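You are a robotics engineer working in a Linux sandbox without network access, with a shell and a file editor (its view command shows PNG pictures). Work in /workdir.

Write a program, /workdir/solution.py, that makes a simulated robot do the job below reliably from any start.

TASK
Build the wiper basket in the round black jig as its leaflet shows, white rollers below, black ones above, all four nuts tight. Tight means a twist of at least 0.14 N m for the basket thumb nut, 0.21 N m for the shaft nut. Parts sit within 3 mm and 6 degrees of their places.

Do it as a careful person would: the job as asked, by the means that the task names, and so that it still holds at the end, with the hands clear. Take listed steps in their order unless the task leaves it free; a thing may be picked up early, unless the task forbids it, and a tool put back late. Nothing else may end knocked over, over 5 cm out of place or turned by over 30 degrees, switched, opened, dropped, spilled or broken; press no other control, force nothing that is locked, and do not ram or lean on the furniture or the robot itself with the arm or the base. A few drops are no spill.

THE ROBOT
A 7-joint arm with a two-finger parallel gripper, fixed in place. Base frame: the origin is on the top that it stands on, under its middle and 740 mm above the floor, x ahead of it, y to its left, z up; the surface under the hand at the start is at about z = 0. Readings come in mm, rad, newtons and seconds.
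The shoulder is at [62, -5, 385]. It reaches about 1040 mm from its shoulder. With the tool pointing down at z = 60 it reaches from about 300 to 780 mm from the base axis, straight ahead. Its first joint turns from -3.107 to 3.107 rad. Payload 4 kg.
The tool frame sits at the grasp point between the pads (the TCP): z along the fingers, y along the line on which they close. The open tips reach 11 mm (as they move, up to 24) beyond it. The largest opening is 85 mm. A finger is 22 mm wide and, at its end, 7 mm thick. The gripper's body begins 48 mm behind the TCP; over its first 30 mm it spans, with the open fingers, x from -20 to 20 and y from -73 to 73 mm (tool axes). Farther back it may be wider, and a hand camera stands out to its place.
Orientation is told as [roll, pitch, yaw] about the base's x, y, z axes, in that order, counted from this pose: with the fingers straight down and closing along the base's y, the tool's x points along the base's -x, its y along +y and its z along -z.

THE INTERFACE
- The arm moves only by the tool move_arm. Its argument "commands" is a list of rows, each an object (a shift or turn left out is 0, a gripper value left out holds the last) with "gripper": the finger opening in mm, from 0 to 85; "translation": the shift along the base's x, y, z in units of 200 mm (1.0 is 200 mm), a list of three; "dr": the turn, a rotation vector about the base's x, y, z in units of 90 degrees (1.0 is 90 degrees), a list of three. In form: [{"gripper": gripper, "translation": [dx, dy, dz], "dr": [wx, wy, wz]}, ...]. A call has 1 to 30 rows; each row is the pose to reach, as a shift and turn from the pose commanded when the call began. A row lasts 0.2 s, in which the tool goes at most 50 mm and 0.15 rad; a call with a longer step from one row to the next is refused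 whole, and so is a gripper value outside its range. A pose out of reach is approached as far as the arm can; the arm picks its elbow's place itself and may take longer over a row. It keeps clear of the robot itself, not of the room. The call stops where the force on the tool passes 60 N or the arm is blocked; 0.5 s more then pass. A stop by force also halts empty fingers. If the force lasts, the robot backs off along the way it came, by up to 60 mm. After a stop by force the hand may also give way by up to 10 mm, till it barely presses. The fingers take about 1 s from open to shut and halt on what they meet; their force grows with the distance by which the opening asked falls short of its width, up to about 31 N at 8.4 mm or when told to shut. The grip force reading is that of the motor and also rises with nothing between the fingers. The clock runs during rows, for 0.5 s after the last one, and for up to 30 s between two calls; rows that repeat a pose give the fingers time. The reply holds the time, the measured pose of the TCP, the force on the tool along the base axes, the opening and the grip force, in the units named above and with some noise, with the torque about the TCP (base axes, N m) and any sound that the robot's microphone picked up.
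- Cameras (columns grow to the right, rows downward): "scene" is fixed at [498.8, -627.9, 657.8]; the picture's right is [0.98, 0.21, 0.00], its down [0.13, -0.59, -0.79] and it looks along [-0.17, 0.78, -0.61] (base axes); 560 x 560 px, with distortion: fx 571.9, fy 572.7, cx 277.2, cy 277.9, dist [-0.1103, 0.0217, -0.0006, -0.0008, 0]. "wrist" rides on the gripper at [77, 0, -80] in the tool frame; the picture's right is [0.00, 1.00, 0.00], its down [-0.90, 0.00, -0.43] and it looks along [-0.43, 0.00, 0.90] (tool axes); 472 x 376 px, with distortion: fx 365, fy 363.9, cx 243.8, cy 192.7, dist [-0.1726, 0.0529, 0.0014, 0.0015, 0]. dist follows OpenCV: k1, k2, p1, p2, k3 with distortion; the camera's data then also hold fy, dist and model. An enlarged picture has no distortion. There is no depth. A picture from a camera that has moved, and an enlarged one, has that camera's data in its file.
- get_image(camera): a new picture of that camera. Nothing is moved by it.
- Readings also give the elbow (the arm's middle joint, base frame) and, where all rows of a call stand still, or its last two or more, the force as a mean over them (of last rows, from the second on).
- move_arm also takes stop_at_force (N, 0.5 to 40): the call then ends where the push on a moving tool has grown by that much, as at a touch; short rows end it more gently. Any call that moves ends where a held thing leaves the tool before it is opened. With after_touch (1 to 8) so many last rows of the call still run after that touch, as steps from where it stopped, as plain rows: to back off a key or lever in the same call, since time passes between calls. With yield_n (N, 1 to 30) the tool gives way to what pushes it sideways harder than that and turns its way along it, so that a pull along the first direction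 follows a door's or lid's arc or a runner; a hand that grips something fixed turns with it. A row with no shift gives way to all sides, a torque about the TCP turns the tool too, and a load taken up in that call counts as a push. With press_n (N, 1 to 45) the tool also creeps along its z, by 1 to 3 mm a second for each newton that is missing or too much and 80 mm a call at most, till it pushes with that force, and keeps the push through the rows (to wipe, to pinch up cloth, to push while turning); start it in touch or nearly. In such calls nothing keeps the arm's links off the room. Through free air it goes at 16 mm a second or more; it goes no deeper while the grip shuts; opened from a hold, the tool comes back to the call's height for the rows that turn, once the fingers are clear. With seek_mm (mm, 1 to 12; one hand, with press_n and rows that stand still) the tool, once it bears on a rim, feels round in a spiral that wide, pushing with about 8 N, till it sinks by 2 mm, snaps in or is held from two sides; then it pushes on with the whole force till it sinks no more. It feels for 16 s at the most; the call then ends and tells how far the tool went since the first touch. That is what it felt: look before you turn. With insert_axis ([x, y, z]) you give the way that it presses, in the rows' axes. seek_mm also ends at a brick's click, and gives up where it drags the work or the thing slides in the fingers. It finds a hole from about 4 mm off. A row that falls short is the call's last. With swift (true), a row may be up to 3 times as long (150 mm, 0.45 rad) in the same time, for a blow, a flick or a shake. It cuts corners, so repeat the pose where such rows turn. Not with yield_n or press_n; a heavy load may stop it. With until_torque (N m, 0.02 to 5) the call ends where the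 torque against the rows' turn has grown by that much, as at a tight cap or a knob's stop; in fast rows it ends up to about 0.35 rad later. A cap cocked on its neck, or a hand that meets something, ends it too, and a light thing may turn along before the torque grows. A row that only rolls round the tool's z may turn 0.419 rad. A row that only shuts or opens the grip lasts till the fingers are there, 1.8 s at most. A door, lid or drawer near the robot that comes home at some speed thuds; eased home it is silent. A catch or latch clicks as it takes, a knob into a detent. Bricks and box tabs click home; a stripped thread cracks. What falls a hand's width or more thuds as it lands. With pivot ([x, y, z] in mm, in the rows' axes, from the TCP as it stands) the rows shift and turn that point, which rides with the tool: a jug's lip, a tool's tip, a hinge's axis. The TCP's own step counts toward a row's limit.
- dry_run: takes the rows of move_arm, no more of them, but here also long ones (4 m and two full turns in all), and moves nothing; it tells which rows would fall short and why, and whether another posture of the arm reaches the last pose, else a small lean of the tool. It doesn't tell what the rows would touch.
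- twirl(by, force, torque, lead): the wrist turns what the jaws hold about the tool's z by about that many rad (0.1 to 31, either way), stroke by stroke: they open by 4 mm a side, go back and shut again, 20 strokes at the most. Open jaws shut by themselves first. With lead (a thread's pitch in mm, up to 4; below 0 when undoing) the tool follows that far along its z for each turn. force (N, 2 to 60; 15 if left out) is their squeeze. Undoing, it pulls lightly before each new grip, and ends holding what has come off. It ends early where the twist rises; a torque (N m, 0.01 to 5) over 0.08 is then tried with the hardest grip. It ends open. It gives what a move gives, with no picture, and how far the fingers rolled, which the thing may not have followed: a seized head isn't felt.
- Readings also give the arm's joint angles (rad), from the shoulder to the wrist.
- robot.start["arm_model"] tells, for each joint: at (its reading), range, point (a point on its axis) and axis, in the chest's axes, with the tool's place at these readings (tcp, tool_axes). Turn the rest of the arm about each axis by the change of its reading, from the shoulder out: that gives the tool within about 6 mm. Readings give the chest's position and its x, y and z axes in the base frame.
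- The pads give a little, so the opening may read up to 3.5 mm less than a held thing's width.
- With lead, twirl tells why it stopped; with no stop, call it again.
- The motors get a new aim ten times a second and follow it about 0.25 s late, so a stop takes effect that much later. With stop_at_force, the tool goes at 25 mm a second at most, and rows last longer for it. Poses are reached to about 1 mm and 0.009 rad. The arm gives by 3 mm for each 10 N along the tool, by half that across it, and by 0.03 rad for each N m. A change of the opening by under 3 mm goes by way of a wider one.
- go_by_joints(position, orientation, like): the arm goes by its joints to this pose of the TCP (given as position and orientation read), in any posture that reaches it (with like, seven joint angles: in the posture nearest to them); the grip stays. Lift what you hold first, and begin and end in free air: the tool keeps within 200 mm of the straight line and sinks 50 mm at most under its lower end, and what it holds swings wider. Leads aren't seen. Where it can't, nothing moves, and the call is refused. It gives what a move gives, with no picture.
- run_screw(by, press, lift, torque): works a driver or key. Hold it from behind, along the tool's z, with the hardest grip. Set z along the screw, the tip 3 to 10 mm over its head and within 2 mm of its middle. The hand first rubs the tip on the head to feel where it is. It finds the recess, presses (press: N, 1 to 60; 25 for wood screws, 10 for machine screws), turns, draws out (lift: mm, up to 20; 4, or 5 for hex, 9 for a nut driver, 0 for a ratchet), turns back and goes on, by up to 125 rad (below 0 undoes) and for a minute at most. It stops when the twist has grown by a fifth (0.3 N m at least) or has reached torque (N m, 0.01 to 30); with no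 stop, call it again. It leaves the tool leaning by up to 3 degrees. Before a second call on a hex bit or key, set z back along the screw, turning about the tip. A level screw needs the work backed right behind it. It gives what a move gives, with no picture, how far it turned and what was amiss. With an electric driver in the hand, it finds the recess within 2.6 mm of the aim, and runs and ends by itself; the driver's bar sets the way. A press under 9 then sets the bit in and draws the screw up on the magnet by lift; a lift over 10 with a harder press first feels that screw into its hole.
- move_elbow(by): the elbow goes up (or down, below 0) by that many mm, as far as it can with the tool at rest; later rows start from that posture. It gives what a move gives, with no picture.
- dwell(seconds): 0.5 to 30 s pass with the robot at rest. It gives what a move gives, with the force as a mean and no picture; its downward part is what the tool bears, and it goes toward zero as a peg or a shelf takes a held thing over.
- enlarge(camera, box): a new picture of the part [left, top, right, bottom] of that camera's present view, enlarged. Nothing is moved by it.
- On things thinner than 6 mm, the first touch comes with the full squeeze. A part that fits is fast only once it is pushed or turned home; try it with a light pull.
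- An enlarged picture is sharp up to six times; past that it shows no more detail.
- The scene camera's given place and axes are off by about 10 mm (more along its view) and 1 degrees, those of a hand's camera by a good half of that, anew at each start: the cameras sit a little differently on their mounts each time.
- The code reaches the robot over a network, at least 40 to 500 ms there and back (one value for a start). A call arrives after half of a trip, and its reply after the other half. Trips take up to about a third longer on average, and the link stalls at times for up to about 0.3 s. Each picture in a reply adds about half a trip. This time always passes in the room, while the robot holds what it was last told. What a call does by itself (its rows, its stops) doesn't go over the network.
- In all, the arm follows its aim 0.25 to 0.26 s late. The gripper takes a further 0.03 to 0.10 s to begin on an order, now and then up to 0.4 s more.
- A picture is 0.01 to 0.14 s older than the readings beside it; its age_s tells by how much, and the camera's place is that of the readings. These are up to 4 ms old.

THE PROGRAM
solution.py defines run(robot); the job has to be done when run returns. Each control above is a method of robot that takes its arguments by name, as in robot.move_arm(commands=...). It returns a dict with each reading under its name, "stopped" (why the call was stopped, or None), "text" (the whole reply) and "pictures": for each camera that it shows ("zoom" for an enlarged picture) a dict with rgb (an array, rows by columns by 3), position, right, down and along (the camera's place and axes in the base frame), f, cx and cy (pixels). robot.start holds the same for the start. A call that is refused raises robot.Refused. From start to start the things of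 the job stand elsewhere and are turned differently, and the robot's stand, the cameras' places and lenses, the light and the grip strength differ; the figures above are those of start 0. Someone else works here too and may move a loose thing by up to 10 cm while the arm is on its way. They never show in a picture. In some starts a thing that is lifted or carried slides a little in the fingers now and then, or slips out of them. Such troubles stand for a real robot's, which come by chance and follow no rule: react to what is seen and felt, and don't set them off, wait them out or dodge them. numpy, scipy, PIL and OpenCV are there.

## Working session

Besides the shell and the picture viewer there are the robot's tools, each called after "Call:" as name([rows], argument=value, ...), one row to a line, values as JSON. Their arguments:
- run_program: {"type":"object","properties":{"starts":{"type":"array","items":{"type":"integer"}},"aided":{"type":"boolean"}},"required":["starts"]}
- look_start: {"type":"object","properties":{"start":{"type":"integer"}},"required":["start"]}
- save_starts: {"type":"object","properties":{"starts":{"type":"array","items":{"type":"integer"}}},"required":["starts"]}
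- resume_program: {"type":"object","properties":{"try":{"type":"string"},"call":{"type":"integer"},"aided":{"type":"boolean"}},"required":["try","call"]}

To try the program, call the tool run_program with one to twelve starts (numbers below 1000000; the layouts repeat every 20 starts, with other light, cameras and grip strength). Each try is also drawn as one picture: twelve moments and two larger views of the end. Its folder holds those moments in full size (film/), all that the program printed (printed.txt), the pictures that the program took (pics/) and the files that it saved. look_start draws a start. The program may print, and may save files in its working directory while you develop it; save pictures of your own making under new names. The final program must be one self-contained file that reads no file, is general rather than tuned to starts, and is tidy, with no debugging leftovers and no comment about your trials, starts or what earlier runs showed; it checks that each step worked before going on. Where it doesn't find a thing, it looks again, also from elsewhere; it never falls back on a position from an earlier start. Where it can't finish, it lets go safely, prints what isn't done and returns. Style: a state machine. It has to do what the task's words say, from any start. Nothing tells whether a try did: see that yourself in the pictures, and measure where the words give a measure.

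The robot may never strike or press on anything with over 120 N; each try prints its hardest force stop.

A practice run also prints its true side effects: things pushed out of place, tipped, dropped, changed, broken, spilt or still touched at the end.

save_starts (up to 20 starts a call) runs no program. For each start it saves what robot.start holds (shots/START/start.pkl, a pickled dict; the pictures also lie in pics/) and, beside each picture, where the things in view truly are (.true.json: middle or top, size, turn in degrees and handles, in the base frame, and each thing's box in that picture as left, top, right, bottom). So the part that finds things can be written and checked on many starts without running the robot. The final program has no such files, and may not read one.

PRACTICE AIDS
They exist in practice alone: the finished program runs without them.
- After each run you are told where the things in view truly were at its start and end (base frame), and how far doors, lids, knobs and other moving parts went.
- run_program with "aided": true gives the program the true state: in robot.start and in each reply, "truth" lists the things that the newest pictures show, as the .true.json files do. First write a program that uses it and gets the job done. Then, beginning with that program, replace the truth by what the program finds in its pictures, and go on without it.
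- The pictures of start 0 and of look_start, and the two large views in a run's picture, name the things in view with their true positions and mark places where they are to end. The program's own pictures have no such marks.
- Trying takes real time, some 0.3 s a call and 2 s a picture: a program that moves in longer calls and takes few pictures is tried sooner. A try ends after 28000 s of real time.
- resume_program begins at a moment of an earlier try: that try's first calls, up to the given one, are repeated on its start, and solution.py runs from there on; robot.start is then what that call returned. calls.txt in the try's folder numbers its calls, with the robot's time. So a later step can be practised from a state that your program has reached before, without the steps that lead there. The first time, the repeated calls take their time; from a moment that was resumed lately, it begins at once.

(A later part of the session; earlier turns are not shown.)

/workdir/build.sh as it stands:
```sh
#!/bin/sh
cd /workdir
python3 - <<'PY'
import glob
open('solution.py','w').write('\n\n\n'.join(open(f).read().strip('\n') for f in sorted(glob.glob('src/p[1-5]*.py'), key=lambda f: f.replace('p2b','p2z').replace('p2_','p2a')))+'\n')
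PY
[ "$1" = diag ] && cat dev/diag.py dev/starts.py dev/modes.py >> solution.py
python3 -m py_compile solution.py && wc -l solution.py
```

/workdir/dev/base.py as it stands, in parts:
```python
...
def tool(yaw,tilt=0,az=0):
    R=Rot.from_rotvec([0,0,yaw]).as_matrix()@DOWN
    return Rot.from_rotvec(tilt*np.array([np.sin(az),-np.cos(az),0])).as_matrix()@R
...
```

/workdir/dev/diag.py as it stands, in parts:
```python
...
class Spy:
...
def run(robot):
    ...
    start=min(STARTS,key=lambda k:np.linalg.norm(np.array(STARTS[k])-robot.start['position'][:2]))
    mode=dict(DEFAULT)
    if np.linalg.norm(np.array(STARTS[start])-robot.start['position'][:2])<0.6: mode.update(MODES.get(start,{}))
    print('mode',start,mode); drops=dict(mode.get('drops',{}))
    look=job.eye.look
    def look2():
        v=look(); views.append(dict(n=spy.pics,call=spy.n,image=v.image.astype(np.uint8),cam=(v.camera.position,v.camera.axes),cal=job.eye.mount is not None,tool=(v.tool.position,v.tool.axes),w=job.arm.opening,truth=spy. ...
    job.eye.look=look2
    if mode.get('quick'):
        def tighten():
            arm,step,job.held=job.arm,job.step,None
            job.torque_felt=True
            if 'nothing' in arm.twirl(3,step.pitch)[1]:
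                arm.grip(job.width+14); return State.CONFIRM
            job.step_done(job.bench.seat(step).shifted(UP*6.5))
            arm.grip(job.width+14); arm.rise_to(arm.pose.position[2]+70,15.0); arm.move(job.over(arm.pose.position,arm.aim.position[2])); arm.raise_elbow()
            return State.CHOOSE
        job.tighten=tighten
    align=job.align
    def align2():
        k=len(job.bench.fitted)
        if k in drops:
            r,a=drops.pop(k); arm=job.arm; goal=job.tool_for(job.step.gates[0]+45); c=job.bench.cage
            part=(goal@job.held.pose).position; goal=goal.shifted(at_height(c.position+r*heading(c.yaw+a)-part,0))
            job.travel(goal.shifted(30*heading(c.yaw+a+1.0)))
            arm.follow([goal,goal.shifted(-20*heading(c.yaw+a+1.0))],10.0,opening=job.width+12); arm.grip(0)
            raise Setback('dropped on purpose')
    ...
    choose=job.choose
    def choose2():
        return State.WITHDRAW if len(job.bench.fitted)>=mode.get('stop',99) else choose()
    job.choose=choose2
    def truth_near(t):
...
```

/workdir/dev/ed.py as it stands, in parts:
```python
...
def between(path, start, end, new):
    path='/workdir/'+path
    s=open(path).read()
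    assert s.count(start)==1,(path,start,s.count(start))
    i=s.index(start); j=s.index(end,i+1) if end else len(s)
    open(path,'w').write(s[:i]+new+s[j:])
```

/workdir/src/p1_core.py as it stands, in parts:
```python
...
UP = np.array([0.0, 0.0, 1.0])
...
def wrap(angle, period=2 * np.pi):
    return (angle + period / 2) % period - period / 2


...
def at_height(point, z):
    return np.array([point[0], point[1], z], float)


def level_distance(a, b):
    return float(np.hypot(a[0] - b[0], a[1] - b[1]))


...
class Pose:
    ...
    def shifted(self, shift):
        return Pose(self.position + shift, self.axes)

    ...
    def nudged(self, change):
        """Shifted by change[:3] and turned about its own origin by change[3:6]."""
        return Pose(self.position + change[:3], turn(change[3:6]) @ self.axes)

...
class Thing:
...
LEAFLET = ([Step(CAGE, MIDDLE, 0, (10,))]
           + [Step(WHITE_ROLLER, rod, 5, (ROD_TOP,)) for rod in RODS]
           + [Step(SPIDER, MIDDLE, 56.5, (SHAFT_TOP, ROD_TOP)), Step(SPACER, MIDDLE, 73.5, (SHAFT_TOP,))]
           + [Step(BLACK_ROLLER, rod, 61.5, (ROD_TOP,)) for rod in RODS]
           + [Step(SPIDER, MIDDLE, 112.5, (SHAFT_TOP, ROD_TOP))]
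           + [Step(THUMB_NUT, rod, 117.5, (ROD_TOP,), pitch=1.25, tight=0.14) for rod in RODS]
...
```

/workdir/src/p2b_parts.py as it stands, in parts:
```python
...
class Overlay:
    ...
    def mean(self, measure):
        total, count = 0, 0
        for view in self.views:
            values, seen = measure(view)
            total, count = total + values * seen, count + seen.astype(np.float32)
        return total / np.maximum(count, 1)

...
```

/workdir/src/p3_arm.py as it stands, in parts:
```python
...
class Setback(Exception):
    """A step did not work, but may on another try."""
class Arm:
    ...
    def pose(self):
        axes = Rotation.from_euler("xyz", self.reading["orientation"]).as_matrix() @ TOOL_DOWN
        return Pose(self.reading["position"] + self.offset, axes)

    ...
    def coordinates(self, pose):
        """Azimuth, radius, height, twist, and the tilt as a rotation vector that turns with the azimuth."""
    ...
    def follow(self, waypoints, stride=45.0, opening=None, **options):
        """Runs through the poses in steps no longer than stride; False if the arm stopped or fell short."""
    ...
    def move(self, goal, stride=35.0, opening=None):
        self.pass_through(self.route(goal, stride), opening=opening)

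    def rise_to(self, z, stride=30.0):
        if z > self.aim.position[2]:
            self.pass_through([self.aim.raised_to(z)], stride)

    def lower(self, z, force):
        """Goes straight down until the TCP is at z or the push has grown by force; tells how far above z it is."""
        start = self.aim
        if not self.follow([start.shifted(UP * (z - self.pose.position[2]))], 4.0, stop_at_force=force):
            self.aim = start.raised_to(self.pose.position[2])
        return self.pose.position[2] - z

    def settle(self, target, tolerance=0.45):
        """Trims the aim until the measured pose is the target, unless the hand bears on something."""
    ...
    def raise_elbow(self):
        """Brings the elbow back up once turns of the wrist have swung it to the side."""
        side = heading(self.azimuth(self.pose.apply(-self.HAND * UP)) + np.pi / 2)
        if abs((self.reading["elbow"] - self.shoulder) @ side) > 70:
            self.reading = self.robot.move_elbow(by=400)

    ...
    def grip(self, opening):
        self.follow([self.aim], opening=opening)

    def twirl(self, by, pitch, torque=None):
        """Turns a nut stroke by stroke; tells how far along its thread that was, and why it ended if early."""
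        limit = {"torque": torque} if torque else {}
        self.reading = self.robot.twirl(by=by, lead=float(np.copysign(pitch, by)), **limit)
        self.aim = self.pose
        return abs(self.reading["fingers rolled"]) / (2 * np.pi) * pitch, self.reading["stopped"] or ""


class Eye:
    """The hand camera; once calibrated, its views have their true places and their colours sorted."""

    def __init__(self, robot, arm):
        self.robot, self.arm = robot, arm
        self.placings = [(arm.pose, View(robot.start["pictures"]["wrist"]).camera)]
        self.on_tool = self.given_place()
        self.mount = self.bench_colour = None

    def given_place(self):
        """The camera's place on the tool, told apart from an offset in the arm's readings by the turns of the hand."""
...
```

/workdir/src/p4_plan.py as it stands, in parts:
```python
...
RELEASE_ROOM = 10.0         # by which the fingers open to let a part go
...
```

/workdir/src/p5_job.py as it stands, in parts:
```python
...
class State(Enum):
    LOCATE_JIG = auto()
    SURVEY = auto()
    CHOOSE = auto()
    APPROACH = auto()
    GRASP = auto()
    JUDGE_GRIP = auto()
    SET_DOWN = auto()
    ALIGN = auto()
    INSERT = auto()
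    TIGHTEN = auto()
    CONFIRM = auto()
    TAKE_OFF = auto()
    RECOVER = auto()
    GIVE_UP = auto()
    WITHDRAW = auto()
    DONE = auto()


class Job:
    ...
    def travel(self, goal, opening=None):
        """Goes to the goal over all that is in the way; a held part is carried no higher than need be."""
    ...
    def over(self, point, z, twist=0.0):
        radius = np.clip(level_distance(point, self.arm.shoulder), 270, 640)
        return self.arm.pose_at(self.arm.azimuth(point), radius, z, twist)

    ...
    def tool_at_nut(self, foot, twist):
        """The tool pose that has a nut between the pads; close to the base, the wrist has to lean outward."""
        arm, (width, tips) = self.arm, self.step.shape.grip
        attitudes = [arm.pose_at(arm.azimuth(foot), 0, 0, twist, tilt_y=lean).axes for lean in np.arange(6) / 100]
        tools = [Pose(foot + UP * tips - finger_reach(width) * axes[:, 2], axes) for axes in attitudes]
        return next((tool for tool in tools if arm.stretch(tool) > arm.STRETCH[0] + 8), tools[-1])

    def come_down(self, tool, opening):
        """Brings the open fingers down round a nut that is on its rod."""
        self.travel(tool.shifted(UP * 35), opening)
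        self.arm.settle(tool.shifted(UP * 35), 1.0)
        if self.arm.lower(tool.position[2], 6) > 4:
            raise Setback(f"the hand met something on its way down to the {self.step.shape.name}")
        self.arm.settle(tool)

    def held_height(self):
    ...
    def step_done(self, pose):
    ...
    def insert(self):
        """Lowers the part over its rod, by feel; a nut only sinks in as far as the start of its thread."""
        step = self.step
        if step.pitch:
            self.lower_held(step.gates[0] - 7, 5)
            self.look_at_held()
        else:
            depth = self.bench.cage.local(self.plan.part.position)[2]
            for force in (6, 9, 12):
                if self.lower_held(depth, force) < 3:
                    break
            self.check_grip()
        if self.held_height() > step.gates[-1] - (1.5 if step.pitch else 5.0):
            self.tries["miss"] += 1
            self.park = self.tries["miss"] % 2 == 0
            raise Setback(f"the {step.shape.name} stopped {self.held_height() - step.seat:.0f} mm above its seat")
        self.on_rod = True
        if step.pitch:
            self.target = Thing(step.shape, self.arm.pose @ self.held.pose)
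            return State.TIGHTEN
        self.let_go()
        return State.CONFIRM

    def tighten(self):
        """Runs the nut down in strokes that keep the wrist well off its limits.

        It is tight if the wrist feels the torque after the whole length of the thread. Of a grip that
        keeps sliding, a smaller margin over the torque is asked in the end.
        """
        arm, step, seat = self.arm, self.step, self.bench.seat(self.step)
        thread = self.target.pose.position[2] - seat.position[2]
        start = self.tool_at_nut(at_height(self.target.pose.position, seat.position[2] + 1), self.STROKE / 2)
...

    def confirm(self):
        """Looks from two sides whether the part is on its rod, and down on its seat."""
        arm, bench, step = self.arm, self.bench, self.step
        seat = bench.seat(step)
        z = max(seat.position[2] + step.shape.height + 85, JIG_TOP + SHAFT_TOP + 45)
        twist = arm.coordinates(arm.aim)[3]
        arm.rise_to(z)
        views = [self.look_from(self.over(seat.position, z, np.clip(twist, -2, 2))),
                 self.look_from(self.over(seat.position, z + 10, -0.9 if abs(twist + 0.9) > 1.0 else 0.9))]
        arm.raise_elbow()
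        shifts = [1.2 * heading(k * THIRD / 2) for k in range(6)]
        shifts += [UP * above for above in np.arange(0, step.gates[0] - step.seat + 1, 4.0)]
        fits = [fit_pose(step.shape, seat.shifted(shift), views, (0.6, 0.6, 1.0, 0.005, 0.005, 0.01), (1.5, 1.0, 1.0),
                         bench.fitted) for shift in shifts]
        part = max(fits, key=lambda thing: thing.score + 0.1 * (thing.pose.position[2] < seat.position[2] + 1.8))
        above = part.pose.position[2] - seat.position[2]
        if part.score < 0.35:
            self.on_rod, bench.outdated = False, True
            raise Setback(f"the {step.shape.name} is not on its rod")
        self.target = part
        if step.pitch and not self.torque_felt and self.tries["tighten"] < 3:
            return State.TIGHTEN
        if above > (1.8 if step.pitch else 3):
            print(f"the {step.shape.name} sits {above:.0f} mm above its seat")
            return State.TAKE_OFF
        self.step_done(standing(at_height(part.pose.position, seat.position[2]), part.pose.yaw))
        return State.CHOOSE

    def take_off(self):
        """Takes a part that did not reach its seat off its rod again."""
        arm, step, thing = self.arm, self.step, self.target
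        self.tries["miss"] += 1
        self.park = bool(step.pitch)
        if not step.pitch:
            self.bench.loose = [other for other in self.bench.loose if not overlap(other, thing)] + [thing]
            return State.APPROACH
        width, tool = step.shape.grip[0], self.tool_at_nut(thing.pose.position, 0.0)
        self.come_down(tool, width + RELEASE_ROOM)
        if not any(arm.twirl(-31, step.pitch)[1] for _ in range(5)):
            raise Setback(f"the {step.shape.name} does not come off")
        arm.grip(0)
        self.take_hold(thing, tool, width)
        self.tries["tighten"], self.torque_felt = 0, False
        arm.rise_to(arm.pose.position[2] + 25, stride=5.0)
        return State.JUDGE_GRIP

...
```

```bash
cd /workdir && cp -r src src_bak_034 && cat dev/ed.py && python3 - <<'EOF'
import sys; sys.path.insert(0,'dev')
import re
p='src/p5_job.py'; s=open(p).read()
def sub(a,b):
    global s
    assert s.count(a)==1,(s.count(a),a)
    s=s.replace(a,b)
sub("""    TIGHTEN = auto()
""","""    RUN_DOWN = auto()
    TIGHTEN = auto()
""")
sub('''    def come_down(self, tool, opening):
        """Brings the open fingers down round a nut that is on its rod."""
        self.travel(tool.shifted(UP * 35), opening)
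        self.arm.settle(tool.shifted(UP * 35), 1.0)
        if self.arm.lower(tool.position[2], 6) > 4:
            raise Setback(f"the hand met something on its way down to the {self.step.shape.name}")
        self.arm.settle(tool)
''','''    def reach_round_nut(self, tool):
        """Brings the open fingers round a nut on its rod, from above unless they are beside it already."""
        arm, opening = self.arm, self.step.shape.grip[0] + RELEASE_ROOM + 2
        if np.linalg.norm(arm.pose.position - tool.position) < 15:
            arm.move(tool, opening=opening)
        else:
            self.travel(tool.shifted(UP * 35), opening)
            arm.settle(tool.shifted(UP * 35), 1.0)
            if arm.lower(tool.position[2], 6) > 4:
                raise Setback(f"the hand met something on its way down to the {self.step.shape.name}")
        arm.settle(tool, 0.8)
''')
sub("""            self.target = Thing(step.shape, self.arm.pose @ self.held.pose)
            return State.TIGHTEN
""","""            self.target = Thing(step.shape, self.arm.pose @ self.held.pose)
            return State.RUN_DOWN
""")
a=s.index("    def tighten(self):"); b=s.index("    def confirm(self):")
s=s[:a]+'''    def run_down(self):
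        """Runs the nut down in strokes that keep the wrist well off its limits.

        It is home if the wrist feels its torque after the whole length of the thread. Of a grip that
        keeps sliding, a smaller margin over that torque is asked in the end.
        """
        arm, step, seat = self.arm, self.step, self.bench.seat(self.step)
        thread, run = self.target.pose.position[2] - seat.position[2], 0.0
        start = self.tool_at_nut(at_height(self.target.pose.position, seat.position[2] + 1), self.STROKE / 2)
        self.tries["run down"] += 1
        for stroke in range(self.MOST_STROKES):
            if not self.held:
                self.reach_round_nut(start)
            self.held = None
            further, ending = arm.twirl(max(arm.coordinates(arm.pose)[3] + self.STROKE / 2, 0.6), step.pitch,
                                        step.tight * np.interp(stroke, (17, 23), (1.43, 1.15)))
            run += further
            if "torque asked for" in ending or "on nothing" in ending:
                break
        self.torque_felt = "torque asked for" in ending
        if self.torque_felt and run > thread - 2.5:
            return State.TIGHTEN
        print(f"the {step.shape.name} is in doubt after {run:.1f} of {thread:.1f} mm of thread: {ending}")
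        arm.grip(step.shape.grip[0] + RELEASE_ROOM + 6)
        return State.CONFIRM

    def tighten(self):
        """Gives a nut that is home a last turn with the hardest grip, up to twice its torque."""
        arm, step, seat = self.arm, self.step, self.bench.seat(self.step)
        self.tries["tighten"] += 1
        self.reach_round_nut(self.tool_at_nut(at_height(self.target.pose.position, seat.position[2] + 1), 0.2))
        self.torque_felt |= arm.wrench(2 * step.tight)
        arm.grip(step.shape.grip[0] + RELEASE_ROOM + 6)
        self.step_done(seat)
        arm.rise_to(arm.pose.position[2] + 70, stride=15.0)
        arm.move(self.over(arm.pose.position, arm.aim.position[2]))
        arm.raise_elbow()
        return State.CHOOSE

'''+s[b:]
sub('''        if step.pitch and not self.torque_felt and self.tries["tighten"] < 3:
            return State.TIGHTEN
''','''        if step.pitch and not self.torque_felt and self.tries["run down"] < 3:
            return State.RUN_DOWN
''')
sub('''            return State.TAKE_OFF
        self.step_done(standing''','''            return State.TAKE_OFF
        if step.pitch and self.tries["tighten"] < 3:
            return State.TIGHTEN
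        self.step_done(standing''')
sub("""        self.come_down(tool, width + RELEASE_ROOM)
""","""        self.reach_round_nut(tool)
""")
sub('''        self.tries["tighten"], self.torque_felt = 0, False''','''        self.tries["run down"], self.torque_felt = 0, False''')
open(p,'w').write(s)

p='src/p3_arm.py'; s=open(p).read()
sub('''

class Eye:''','''
    def wrench(self, torque):
        """Shuts the fingers as hard as they go and turns them briskly; tells whether the torque stopped that."""
        self.grip(0)
        self.follow([self.aim.nudged(np.r_[0, 0, 0, 0.14 * k * self.aim.axes[:, 2]]) for k in (1, 2, 3)],
                    until_torque=torque)
        return "torque grew" in (self.reading["stopped"] or "")


class Eye:''')
open(p,'w').write(s)

p='dev/diag.py'; s=open(p).read()
a=s.index("    if mode.get('quick'):"); b=s.index("    align=job.align")
s=s[:a]+'''    if mode.get('nuts'):
        LEAFLET[1:]=[x for x in LEAFLET if x.pitch]
    if mode.get('quick'):
        def run_down():
            arm,step,job.held=job.arm,job.step,None
            job.torque_felt=True
            if 'nothing' in arm.twirl(3,step.pitch)[1]:
                arm.grip(job.width+14); return State.CONFIRM
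            job.step_done(job.bench.seat(step).shifted(UP*6.5))
            arm.grip(job.width+14); arm.rise_to(arm.pose.position[2]+70,15.0); arm.move(job.over(arm.pose.position,arm.aim.position[2])); arm.raise_elbow()
            return State.CHOOSE
        job.run_down=run_down
    wrench=job.arm.wrench
    def rel():
        T=spy.get_image(camera='wrist').get('truth') or []; seat=job.bench.seat(job.step).position
        n=[t for t in T if 'nut' in t['name'] and level_distance(np.array(t['centre']),seat)<8]; c=[t for t in T if 'cage' in t['name']]
        return (n[0]['yaw']-c[0]['yaw'])%360 if n and c else -1
    def wrench2(tq):
        arm=job.arm; a=rel(); y0=arm.pose.yaw; r=wrench(tq)
        print('    wrench',r,'rolled %.2f'%wrap(arm.pose.yaw-y0),arm.reading['wrist_torque'],arm.reading['grip_force'],arm.opening,'rel',a,'->',rel())
        if mode.get('probe'):
            row=[]; arm.aim=arm.pose
            for k in range(6):
                arm.follow([arm.aim.nudged(np.r_[0,0,0,0,0,-0.06])]); t=[arm.reading['wrist_torque'][2]]
                for _ in range(3): arm.follow([arm.aim]); t.append(arm.reading['wrist_torque'][2])
                row.append('%.2f/%.2f:%d'%(t[0],np.mean(t),rel()))
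            print('    probe',' '.join(row))
            if mode.get('abuse'):
                for k in range(3):
                    arm.grip(job.step.shape.grip[0]+12); arm.move(job.tool_at_nut(at_height(job.target.pose.position,job.bench.seat(job.step).position[2]+1),0.5))
                    arm.grip(0); arm.follow([arm.aim.nudged(np.r_[0,0,0,0,0,-0.14*k]) for k in range(1,8)])
                    print('    abuse',arm.reading['wrist_torque'],rel(),[l for l in arm.reading['text'].split('\\n') if 'sound' in l])
        return r
    job.arm.wrench=wrench2
'''+s[b:]
open(p,'w').write(s)
EOF
cat dev/starts.py | head -5; cat dev/modes.py; grep -n "def nudged" -A6 src/p1_core.py; grep -n "LEAFLET" src/*.py
```

```text
def sub(path, old, new):
    path='/workdir/'+path
    s=open(path).read()
    assert s.count(old)==1,(path,old,s.count(old))
    open(path,'w').write(s.replace(old,new))
def between(path, start, end, new):
    path='/workdir/'+path
    s=open(path).read()
    assert s.count(start)==1,(path,start,s.count(start))
    i=s.index(start); j=s.index(end,i+1) if end else len(s)
    open(path,'w').write(s[:i]+new+s[j:])
STARTS={0: [540.4, -56.8], 1: [511.5, 183.4], 2: [-27.6, 459.0], 3: [555.7, -42.5], 4: [551.9, -88.2], 5: [400.6, 235.5], 6: [444.4, -352.6], 7: [420.2, 146.8], 8: [477.9, -46.0], 9: [497.0, -219.2], 10: [313.0, 409.7], 11: [485.7, 108.2], 12: [287.3, 461.4], 13: [484.4, -246.1], 14: [492.9, -228.5], 15: [236.2, 382.6], 16: [379.5, 389.2], 17: [507.3, -195.7], 18: [512.6, 55.1], 19: [541.1, -49.7]}
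DEFAULT=dict(quick=False)
MODES={}
77:    def nudged(self, change):
78-        """Shifted by change[:3] and turned about its own origin by change[3:6]."""
79-        return Pose(self.position + change[:3], turn(change[3:6]) @ self.axes)
80-
81-    @property
82-    def yaw(self):
83-        return bearing(self.axes[:, 0])
src/p1_core.py:287:LEAFLET = ([Step(CAGE, MIDDLE, 0, (10,))]
src/p2b_parts.py:160:        wanted = Counter(step.shape for step in LEAFLET[len(self.fitted):])
src/p5_job.py:64:        return LEAFLET[len(self.bench.fitted) if self.bench else 0:]
```

```bash
cd /workdir && python3 - <<'EOF'
import sys; sys.path.insert(0,'dev')
from ed import *
sub('dev/diag.py',"""    if mode.get('nuts'):
        LEAFLET[1:]=[x for x in LEAFLET if x.pitch]
""","")
sub('dev/diag.py',"""    def choose2():
""","""    def choose2():
        if mode.get('nuts') and len(job.bench.fitted)==1 and len(LEAFLET)>5: LEAFLET[1:]=[x for x in LEAFLET if x.pitch][1:]
""")
EOF
printf 'DEFAULT=dict(nuts=True,probe=True,abuse=True)\nMODES={}\n' > dev/modes.py; ./build.sh diag
```

```text
1957 solution.py
```

Call:
run_program(starts=[9,207,216,5102], aided=true)

```text
start 9: the program ran to its end; ended at 1138 s after 424 calls; force stops 0; side effects: none; picture: runs/036_start9/film.png
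truly, at the start (base frame, mm): rod cage middle [754.0, 285.0, 77.0], turned -150.0 degrees; steel spider middle [585.0, 428.0, 9.0], turned -64.0 degrees; steel spider middle [454.0, 354.0, 9.0], turned 147.0 degrees; white wiper roller middle [293.0, -2.0, 25.0], turned 146.0 degrees; white wiper roller middle [299.0, -121.0, 25.0], turned -49.0 degrees; white wiper roller middle [545.0, 233.0, 25.0], turned -35.0 degrees; black wiper roller middle [487.0, 204.0, 33.0], turned 148.0 degrees; black wiper roller middle [227.0, 209.0, 25.0], turned -36.0 degrees; black wiper roller middle [470.0, 111.0, 34.0], turned -130.0 degrees; spacer tube middle [287.0, 229.0, 19.0], turned 147.0 degrees; spreader dish middle [580.0, 51.0, 7.0], turned -135.0 degrees; basket thumb nut middle [317.0, 70.0, 8.0], turned 104.0 degrees; basket thumb nut middle [571.0, 193.0, 8.0], turned 101.0 degrees; basket thumb nut middle [351.0, 246.0, 8.0], turned -118.0 degrees; shaft nut middle [398.0, 49.0, 13.0], turned 55.0 degrees; lint-free wipe carton middle [491.0, -350.0, 40.0], turned -141.0 degrees
truly, at the end (base frame, mm): rod cage middle [482.0, 154.0, 85.0], turned -136.0 degrees; steel spider middle [585.0, 428.0, 9.0], turned -64.0 degrees; steel spider middle [454.0, 354.0, 9.0], turned 147.0 degrees; white wiper roller middle [293.0, -2.0, 25.0], turned 146.0 degrees; white wiper roller middle [299.0, -121.0, 25.0], turned -49.0 degrees; white wiper roller middle [545.0, 233.0, 25.0], turned -35.0 degrees; black wiper roller middle [603.0, 290.0, 25.0], turned 152.0 degrees; black wiper roller middle [227.0, 209.0, 25.0], turned -36.0 degrees; black wiper roller middle [495.0, 27.0, 25.0], turned -130.0 degrees; spacer tube middle [287.0, 229.0, 19.0], turned 147.0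 degrees; spreader dish middle [580.0, 51.0, 7.0], turned -135.0 degrees; basket thumb nut middle [317.0, 70.0, 8.0], turned 104.0 degrees; basket thumb nut middle [487.0, 209.0, 134.0], turned 161.0 degrees; basket thumb nut middle [427.0, 151.0, 134.0], turned -130.0 degrees; shaft nut middle [474.0, 163.0, 164.0], turned 110.0 degrees; roller peg stand middle [400.0, -67.0, 11.0], turned -135.0 degrees

start 207: the program ran to its end; ended at 1100 s after 421 calls; force stops 0; side effects: none; picture: runs/036_start207/film.png
truly, at the start (base frame, mm): rod cage middle [415.0, 763.0, 77.0], turned -153.0 degrees; steel spider middle [236.0, 623.0, 9.0], turned -12.0 degrees; steel spider middle [403.0, 596.0, 9.0], turned 96.0 degrees; white wiper roller middle [186.0, 257.0, 25.0], turned 103.0 degrees; white wiper roller middle [315.0, 142.0, 25.0], turned 179.0 degrees; white wiper roller middle [176.0, 460.0, 12.0], turned -65.0 degrees; black wiper roller middle [260.0, 493.0, 33.0], turned -142.0 degrees; black wiper roller middle [454.0, 448.0, 25.0], turned -132.0 degrees; black wiper roller middle [379.0, 432.0, 25.0], turned 43.0 degrees; spacer tube middle [310.0, 395.0, 19.0], turned -27.0 degrees; spreader dish middle [229.0, 363.0, 7.0], turned -162.0 degrees; basket thumb nut middle [121.0, 354.0, 8.0], turned -17.0 degrees; basket thumb nut middle [400.0, 161.0, 8.0], turned 173.0 degrees; basket thumb nut middle [475.0, 256.0, 8.0], turned 134.0 degrees; shaft nut middle [279.0, 259.0, 13.0], turned -8.0 degrees; roller peg stand middle [380.0, 285.0, 11.0], turned -90.0 degrees
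truly, at the end (base frame, mm): rod cage middle [264.0, 490.0, 85.0], turned 149.0 degrees; steel spider middle [236.0, 623.0, 9.0], turned -12.0 degrees; steel spider middle [403.0, 596.0, 9.0], turned 96.0 degrees; white wiper roller middle [186.0, 257.0, 25.0], turned 103.0 degrees; white wiper roller middle [315.0, 142.0, 25.0], turned 179.0 degrees; white wiper roller middle [146.0, 437.0, 25.0], turned 75.0 degrees; black wiper roller middle [134.0, 533.0, 25.0], turned -134.0 degrees; black wiper roller middle [454.0, 448.0, 25.0], turned -132.0 degrees; black wiper roller middle [379.0, 432.0, 25.0], turned 43.0 degrees; spacer tube middle [310.0, 395.0, 19.0], turned -27.0 degrees; spreader dish middle [229.0, 363.0, 7.0], turned -162.0 degrees; basket thumb nut middle [247.0, 542.0, 134.0], turned -9.0 degrees; basket thumb nut middle [400.0, 161.0, 8.0], turned 173.0 degrees; basket thumb nut middle [245.0, 459.0, 134.0], turned -136.0 degrees; shaft nut middle [270.0, 500.0, 164.0], turned 16.0 degrees; roller peg stand middle [380.0, 285.0, 11.0], turned -90.0 degrees

start 216: the program ran to its end; ended at 1072 s after 456 calls; force stops 0; side effects: none; picture: runs/036_start216/film.png
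truly, at the start (base frame, mm): rod cage middle [829.0, 337.0, 77.0], turned -149.0 degrees; steel spider middle [566.0, 364.0, 9.0], turned 158.0 degrees; steel spider middle [652.0, 178.0, 9.0], turned -110.0 degrees; white wiper roller middle [491.0, 106.0, 12.0], turned -15.0 degrees; white wiper roller middle [351.0, -129.0, 25.0], turned -59.0 degrees; white wiper roller middle [460.0, 184.0, 33.0], turned -104.0 degrees; black wiper roller middle [256.0, 155.0, 25.0], turned -148.0 degrees; black wiper roller middle [263.0, 47.0, 25.0], turned 116.0 degrees; black wiper roller middle [478.0, 41.0, 33.0], turned 88.0 degrees; spacer tube middle [532.0, 65.0, 19.0], turned 37.0 degrees; spreader dish middle [763.0, 230.0, 7.0], turned 51.0 degrees; basket thumb nut middle [420.0, -143.0, 8.0], turned -13.0 degrees; basket thumb nut middle [513.0, 287.0, 8.0], turned -57.0 degrees; basket thumb nut middle [424.0, 120.0, 8.0], turned -148.0 degrees; shaft nut middle [342.0, 60.0, 13.0], turned 130.0 degrees; roller peg stand middle [431.0, 11.0, 11.0], turned -142.0 degrees
truly, at the end (base frame, mm): rod cage middle [517.0, 189.0, 85.0], turned -136.0 degrees; steel spider middle [566.0, 364.0, 9.0], turned 158.0 degrees; steel spider middle [652.0, 178.0, 9.0], turned -110.0 degrees; white wiper roller middle [387.0, 267.0, 25.0], turned 120.0 degrees; white wiper roller middle [351.0, -129.0, 25.0], turned -59.0 degrees; white wiper roller middle [373.0, 182.0, 25.0], turned -100.0 degrees; black wiper roller middle [256.0, 155.0, 25.0], turned -148.0 degrees; black wiper roller middle [263.0, 47.0, 25.0], turned 116.0 degrees; black wiper roller middle [478.0, 41.0, 33.0], turned 88.0 degrees; spacer tube middle [532.0, 65.0, 19.0], turned 37.0 degrees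; spreader dish middle [763.0, 230.0, 7.0], turned 51.0 degrees; basket thumb nut middle [420.0, -143.0, 8.0], turned -13.0 degrees; basket thumb nut middle [463.0, 187.0, 134.0], turned -114.0 degrees; basket thumb nut middle [523.0, 244.0, 134.0], turned 166.0 degrees; shaft nut middle [509.0, 198.0, 164.0], turned 157.0 degrees; roller peg stand middle [431.0, 11.0, 11.0], turned -142.0 degrees

start 5102: the program ran to its end; ended at 1103 s after 451 calls; force stops 0; side effects: none; picture: runs/036_start5102/film.png
truly, at the start (base frame, mm): rod cage middle [346.0, 770.0, 77.0], turned -167.0 degrees; steel spider middle [208.0, 623.0, 9.0], turned 137.0 degrees; steel spider middle [402.0, 591.0, 9.0], turned 31.0 degrees; white wiper roller middle [307.0, 396.0, 12.0], turned -165.0 degrees; white wiper roller middle [249.0, 355.0, 25.0], turned -42.0 degrees; white wiper roller middle [221.0, 199.0, 25.0], turned -119.0 degrees; black wiper roller middle [290.0, 292.0, 25.0], turned 56.0 degrees; black wiper roller middle [271.0, 399.0, 12.0], turned -17.0 degrees; black wiper roller middle [120.0, 351.0, 25.0], turned -37.0 degrees; spacer tube middle [171.0, 214.0, 19.0], turned -2.0 degrees; spreader dish middle [417.0, 464.0, 7.0], turned -82.0 degrees; basket thumb nut middle [467.0, 353.0, 8.0], turned 19.0 degrees; basket thumb nut middle [395.0, 175.0, 8.0], turned -172.0 degrees; basket thumb nut middle [163.0, 469.0, 8.0], turned 24.0 degrees; shaft nut middle [412.0, 393.0, 13.0], turned -22.0 degrees
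truly, at the end (base frame, mm): rod cage middle [264.0, 490.0, 85.0], turned 149.0 degrees; steel spider middle [208.0, 623.0, 9.0], turned 137.0 degrees; steel spider middle [402.0, 591.0, 9.0], turned 31.0 degrees; white wiper roller middle [85.0, 425.0, 12.0], turned -60.0 degrees; white wiper roller middle [249.0, 355.0, 25.0], turned -42.0 degrees; white wiper roller middle [221.0, 199.0, 25.0], turned -119.0 degrees; black wiper roller middle [290.0, 292.0, 25.0], turned 56.0 degrees; black wiper roller middle [121.0, 545.0, 25.0], turned -30.0 degrees; black wiper roller middle [120.0, 351.0, 25.0], turned -37.0 degrees; spacer tube middle [171.0, 214.0, 19.0], turned -2.0 degrees; spreader dish middle [417.0, 464.0, 7.0], turned -82.0 degrees; basket thumb nut middle [245.0, 459.0, 134.0], turned -71.0 degrees; basket thumb nut middle [395.0, 175.0, 8.0], turned -172.0 degrees; basket thumb nut middle [247.0, 542.0, 134.0], turned -37.0 degrees; shaft nut middle [270.0, 500.0, 164.0], turned -21.0 degrees; roller peg stand middle [380.0, 285.0, 11.0], turned -90.0 degrees
```

```bash
cd /workdir; for d in runs/036_*; do echo "=== $d"; grep -E "torque asked|wrench|probe|abuse|^[a-zA-Z]" $d/printed.txt | sed -E 's/ \[[^]]*\] \[[^]]*\] \[[^]]*\] \[[^]]*\]//' | cut -c1-200; done
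```

```text
=== runs/036_start207
mode 10 {'nuts': True, 'probe': True, 'abuse': True}
fitted: rod cage
      twirl 0.20020000000000002 2.129 3 410.4 36.5 the twist at the wrist rose to the torque asked for []
    wrench True rolled -0.37 [-0.02, -0.04, -0.02] 24.6 23.4 rel 205.0 -> 202.0
    probe 0.24/0.18:202 0.18/0.15:202 0.13/0.08:202 0.12/0.08:202 0.05/0.06:202 0.02/0.00:202
    abuse [-0.02, -0.03, 0.07] 202.0 []
    abuse [0.0, -0.01, 0.01] 202.0 []
    abuse [-0.04, -0.08, -0.01] 202.0 []
fitted: thumb nut
      twirl 0.20020000000000002 2.147 3 739.0 35.6 the twist at the wrist rose to the torque asked for []
    wrench False rolled -0.41 [-0.04, -0.04, 0.32] 24.8 23.4 rel 75.0 -> 75.0
    probe 0.23/0.21:75 0.20/0.17:75 0.16/0.14:75 0.15/0.09:75 0.07/0.06:75 0.07/0.01:75
    abuse [-0.03, 0.02, 0.07] 75.0 []
    abuse [0.01, 0.03, 0.07] 75.0 []
    abuse [-0.04, -0.04, 0.07] 75.0 []
fitted: thumb nut
      twirl 0.30029999999999996 2.234 3 1037.1 41.8 the twist at the wrist rose to the torque asked for []
    wrench False rolled -0.42 [0.0, 0.06, 0.17] 24.7 27.7 rel 227.0 -> 227.0
    probe 0.28/0.23:227 0.30/0.22:227 0.40/0.32:227 0.33/0.29:227 0.33/0.25:227 0.22/0.22:227
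    abuse [0.07, 0.07, 0.29] 227.0 []
    abuse [0.03, 0.1, 0.27] 227.0 []
    abuse [0.07, -0.04, 0.25] 227.0 []
fitted: shaft nut
The basket is built and all four nuts are tight.
=== runs/036_start216
mode 1 {'nuts': True, 'probe': True, 'abuse': True}
fitted: rod cage
      twirl 0.20020000000000002 2.147 3 437.5 35.3 the twist at the wrist rose to the torque asked for []
    wrench True rolled -0.16 [0.0, 0.0, -0.07] 44.8 23.4 rel 303.0 -> 302.0
    probe 0.41/0.35:302 0.35/0.35:302 0.35/0.29:302 0.33/0.24:302 0.19/0.20:302 0.16/0.10:302
    abuse [-0.03, -0.05, 0.3] 302.0 []
    abuse [0.04, 0.05, 0.23] 302.0 []
    abuse [-0.02, 0.01, 0.24] 302.0 []
fitted: thumb nut
      twirl 0.20020000000000002 2.147 3 729.2 35.3 the twist at the wrist rose to the torque asked for []
    wrench True rolled -0.27 [-0.08, 0.01, -0.13] 44.4 23.2 rel 23.0 -> 23.0
    probe 0.30/0.33:22 0.36/0.40:22 0.30/0.30:22 0.30/0.25:22 0.24/0.20:22 0.13/0.11:22
    abuse [-0.07, 0.01, 0.04] 22.0 []
    abuse [0.01, -0.01, 0.07] 22.0 []
    abuse [-0.02, -0.01, 0.02] 22.0 []
fitted: thumb nut
      twirl 0.30029999999999996 2.129 3 1021.1 41.4 the twist at the wrist rose to the torque asked for []
    wrench True rolled -0.11 [-0.01, -0.01, -0.16] 44.7 28.1 rel 294.0 -> 297.0
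    probe 0.21/0.20:297 0.27/0.27:293 0.49/0.40:293 0.35/0.34:293 0.34/0.29:293 0.51/0.49:293
    abuse [-0.07, -0.02, 0.47] 293.0 []
    abuse [0.02, 0.01, 0.46] 293.0 []
    abuse [0.03, -0.04, 0.44] 293.0 []
fitted: shaft nut
The basket is built and all four nuts are tight.
=== runs/036_start5102
mode 2 {'nuts': True, 'probe': True, 'abuse': True}
approach: the black roller cannot be gripped where it is
fitted: rod cage
      twirl 0.20020000000000002 2.129 3 458.2 35.3 the twist at the wrist rose to the torque asked for []
    wrench True rolled -0.25 [-0.08, -0.01, -0.12] 43.9 23.1 rel 178.0 -> 175.0
    probe 0.26/0.28:174 0.49/0.47:174 0.39/0.32:174 0.33/0.30:174 0.26/0.24:174 0.23/0.17:174
    abuse [0.01, 0.04, 0.06] 174.0 []
    abuse [0.04, -0.03, 0.06] 174.0 []
    abuse [0.02, 0.04, 0.1] 174.0 []
fitted: thumb nut
      twirl 0.20020000000000002 2.147 3 770.4 35.1 the twist at the wrist rose to the torque asked for []
    wrench True rolled -0.27 [0.0, -0.05, -0.08] 44.1 23.3 rel 140.0 -> 140.0
    probe 0.41/0.38:140 0.49/0.46:140 0.41/0.36:140 0.32/0.29:140 0.28/0.24:140 0.21/0.17:140
    abuse [-0.02, -0.01, 0.16] 140.0 []
    abuse [-0.02, -0.03, 0.06] 140.0 []
    abuse [-0.03, -0.02, 0.15] 140.0 []
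fitted: thumb nut
      twirl 0.30029999999999996 2.234 3 1050.9 41.3 the twist at the wrist rose to the torque asked for []
    wrench True rolled -0.09 [0.02, 0.08, -0.17] 44.0 28.0 rel 191.0 -> 192.0
    probe 0.22/0.21:192 0.57/0.49:190 0.44/0.42:190 0.33/0.27:190 0.50/0.48:190 0.69/0.60:189
    abuse [0.02, 0.02, 0.46] 190.0 []
    abuse [-0.04, -0.08, 0.45] 190.0 []
    abuse [-0.04, -0.04, 0.43] 190.0 []
fitted: shaft nut
The basket is built and all four nuts are tight.
=== runs/036_start9
mode 9 {'nuts': True, 'probe': True, 'abuse': True}
fitted: rod cage
      twirl 0.20020000000000002 0.192 2 443.9 36.5 the twist at the wrist rose to the torque asked for []
    wrench False rolled -0.42 [-0.05, -0.04, 0.12] 21.7 24.0 rel 299.0 -> 297.0
    probe 0.08/0.09:297 0.05/0.04:297 0.05/0.01:297 0.01/0.00:297 0.14/0.08:297 0.23/0.16:297
    abuse [-0.06, -0.02, 0.03] 297.0 []
    abuse [-0.02, -0.01, 0.01] 297.0 []
    abuse [-0.02, -0.03, 0.03] 297.0 []
fitted: thumb nut
      twirl 0.20020000000000002 2.147 3 752.7 36.4 the twist at the wrist rose to the torque asked for []
    wrench False rolled -0.42 [-0.03, 0.0, 0.05] 21.6 23.2 rel 8.0 -> 8.0
    probe 0.18/0.13:8 0.23/0.19:7 0.18/0.15:7 0.11/0.12:7 0.13/0.11:7 0.07/0.05:7
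    abuse [0.09, 0.0, 0.1] 7.0 []
    abuse [0.06, 0.01, 0.15] 6.0 []
    abuse [-0.01, 0.03, 0.14] 6.0 []
fitted: thumb nut
      twirl 0.30029999999999996 2.251 4 1068.3 41.7 the twist at the wrist rose to the torque asked for []
    wrench False rolled -0.42 [-0.02, -0.01, 0.2] 21.8 27.5 rel 247.0 -> 246.0
    probe 0.33/0.24:246 0.35/0.26:246 0.22/0.25:246 0.20/0.19:246 0.20/0.17:246 0.14/0.10:246
    abuse [-0.01, 0.01, 0.17] 246.0 []
    abuse [0.02, 0.0, 0.13] 246.0 []
    abuse [-0.05, 0.0, 0.14] 246.0 []
fitted: shaft nut
The basket is built and all four nuts are tight.
```

```bash
cd /workdir && python3 - <<'EOF'
import sys; sys.path.insert(0,'dev')
from ed import *
between('src/p3_arm.py','    def wrench(self, torque):','\n\nclass Eye:','''    def wrench(self, torque):
        """Shuts the fingers hard and turns them bit by bit, up to the torque; tells the most that the wrist felt."""
        self.grip(0)
        felt = []
        while len(felt) < 16 and max(felt, default=0) < torque:
            self.follow([self.aim.nudged(np.r_[0, 0, 0, 0.045 * self.aim.axes[:, 2]])])
            felt.append(self.reading["wrist_torque"][2])
        return max(felt)
''')
sub('src/p5_job.py','''        """Gives a nut that is home a last turn with the hardest grip, up to twice its torque."""''','''        """Gives a nut that is home a last turn with the hardest grip, for a good margin over its torque."""''')
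sub('src/p5_job.py','''seat.position[2] + 1), 0.2))
        self.torque_felt |= arm.wrench(2 * step.tight)''','''seat.position[2] + 1), 0.35))
        self.torque_felt |= arm.wrench(1.8 * step.tight) > 1.4 * step.tight''')
sub('dev/diag.py',"""        print('    wrench',r,""","""        print('    wrench %.2f'%r,""")
sub('dev/diag.py',"""            for k in range(6):
                arm.follow([arm.aim.nudged(np.r_[0,0,0,0,0,-0.06])]); t=[arm.reading['wrist_torque'][2]]
                for _ in range(3): arm.follow([arm.aim]); t.append(arm.reading['wrist_torque'][2])
                row.append('%.2f/%.2f:%d'%(t[0],np.mean(t),rel()))
""","""            arm.follow([arm.aim.nudged(np.r_[0,0,0,0,0,-0.14*k]) for k in range(1,6)]); row.append('%d'%rel())
""")
EOF
printf 'DEFAULT=dict(probe=True)\nMODES={}\n' > dev/modes.py; ./build.sh diag
```

```text
1956 solution.py
```

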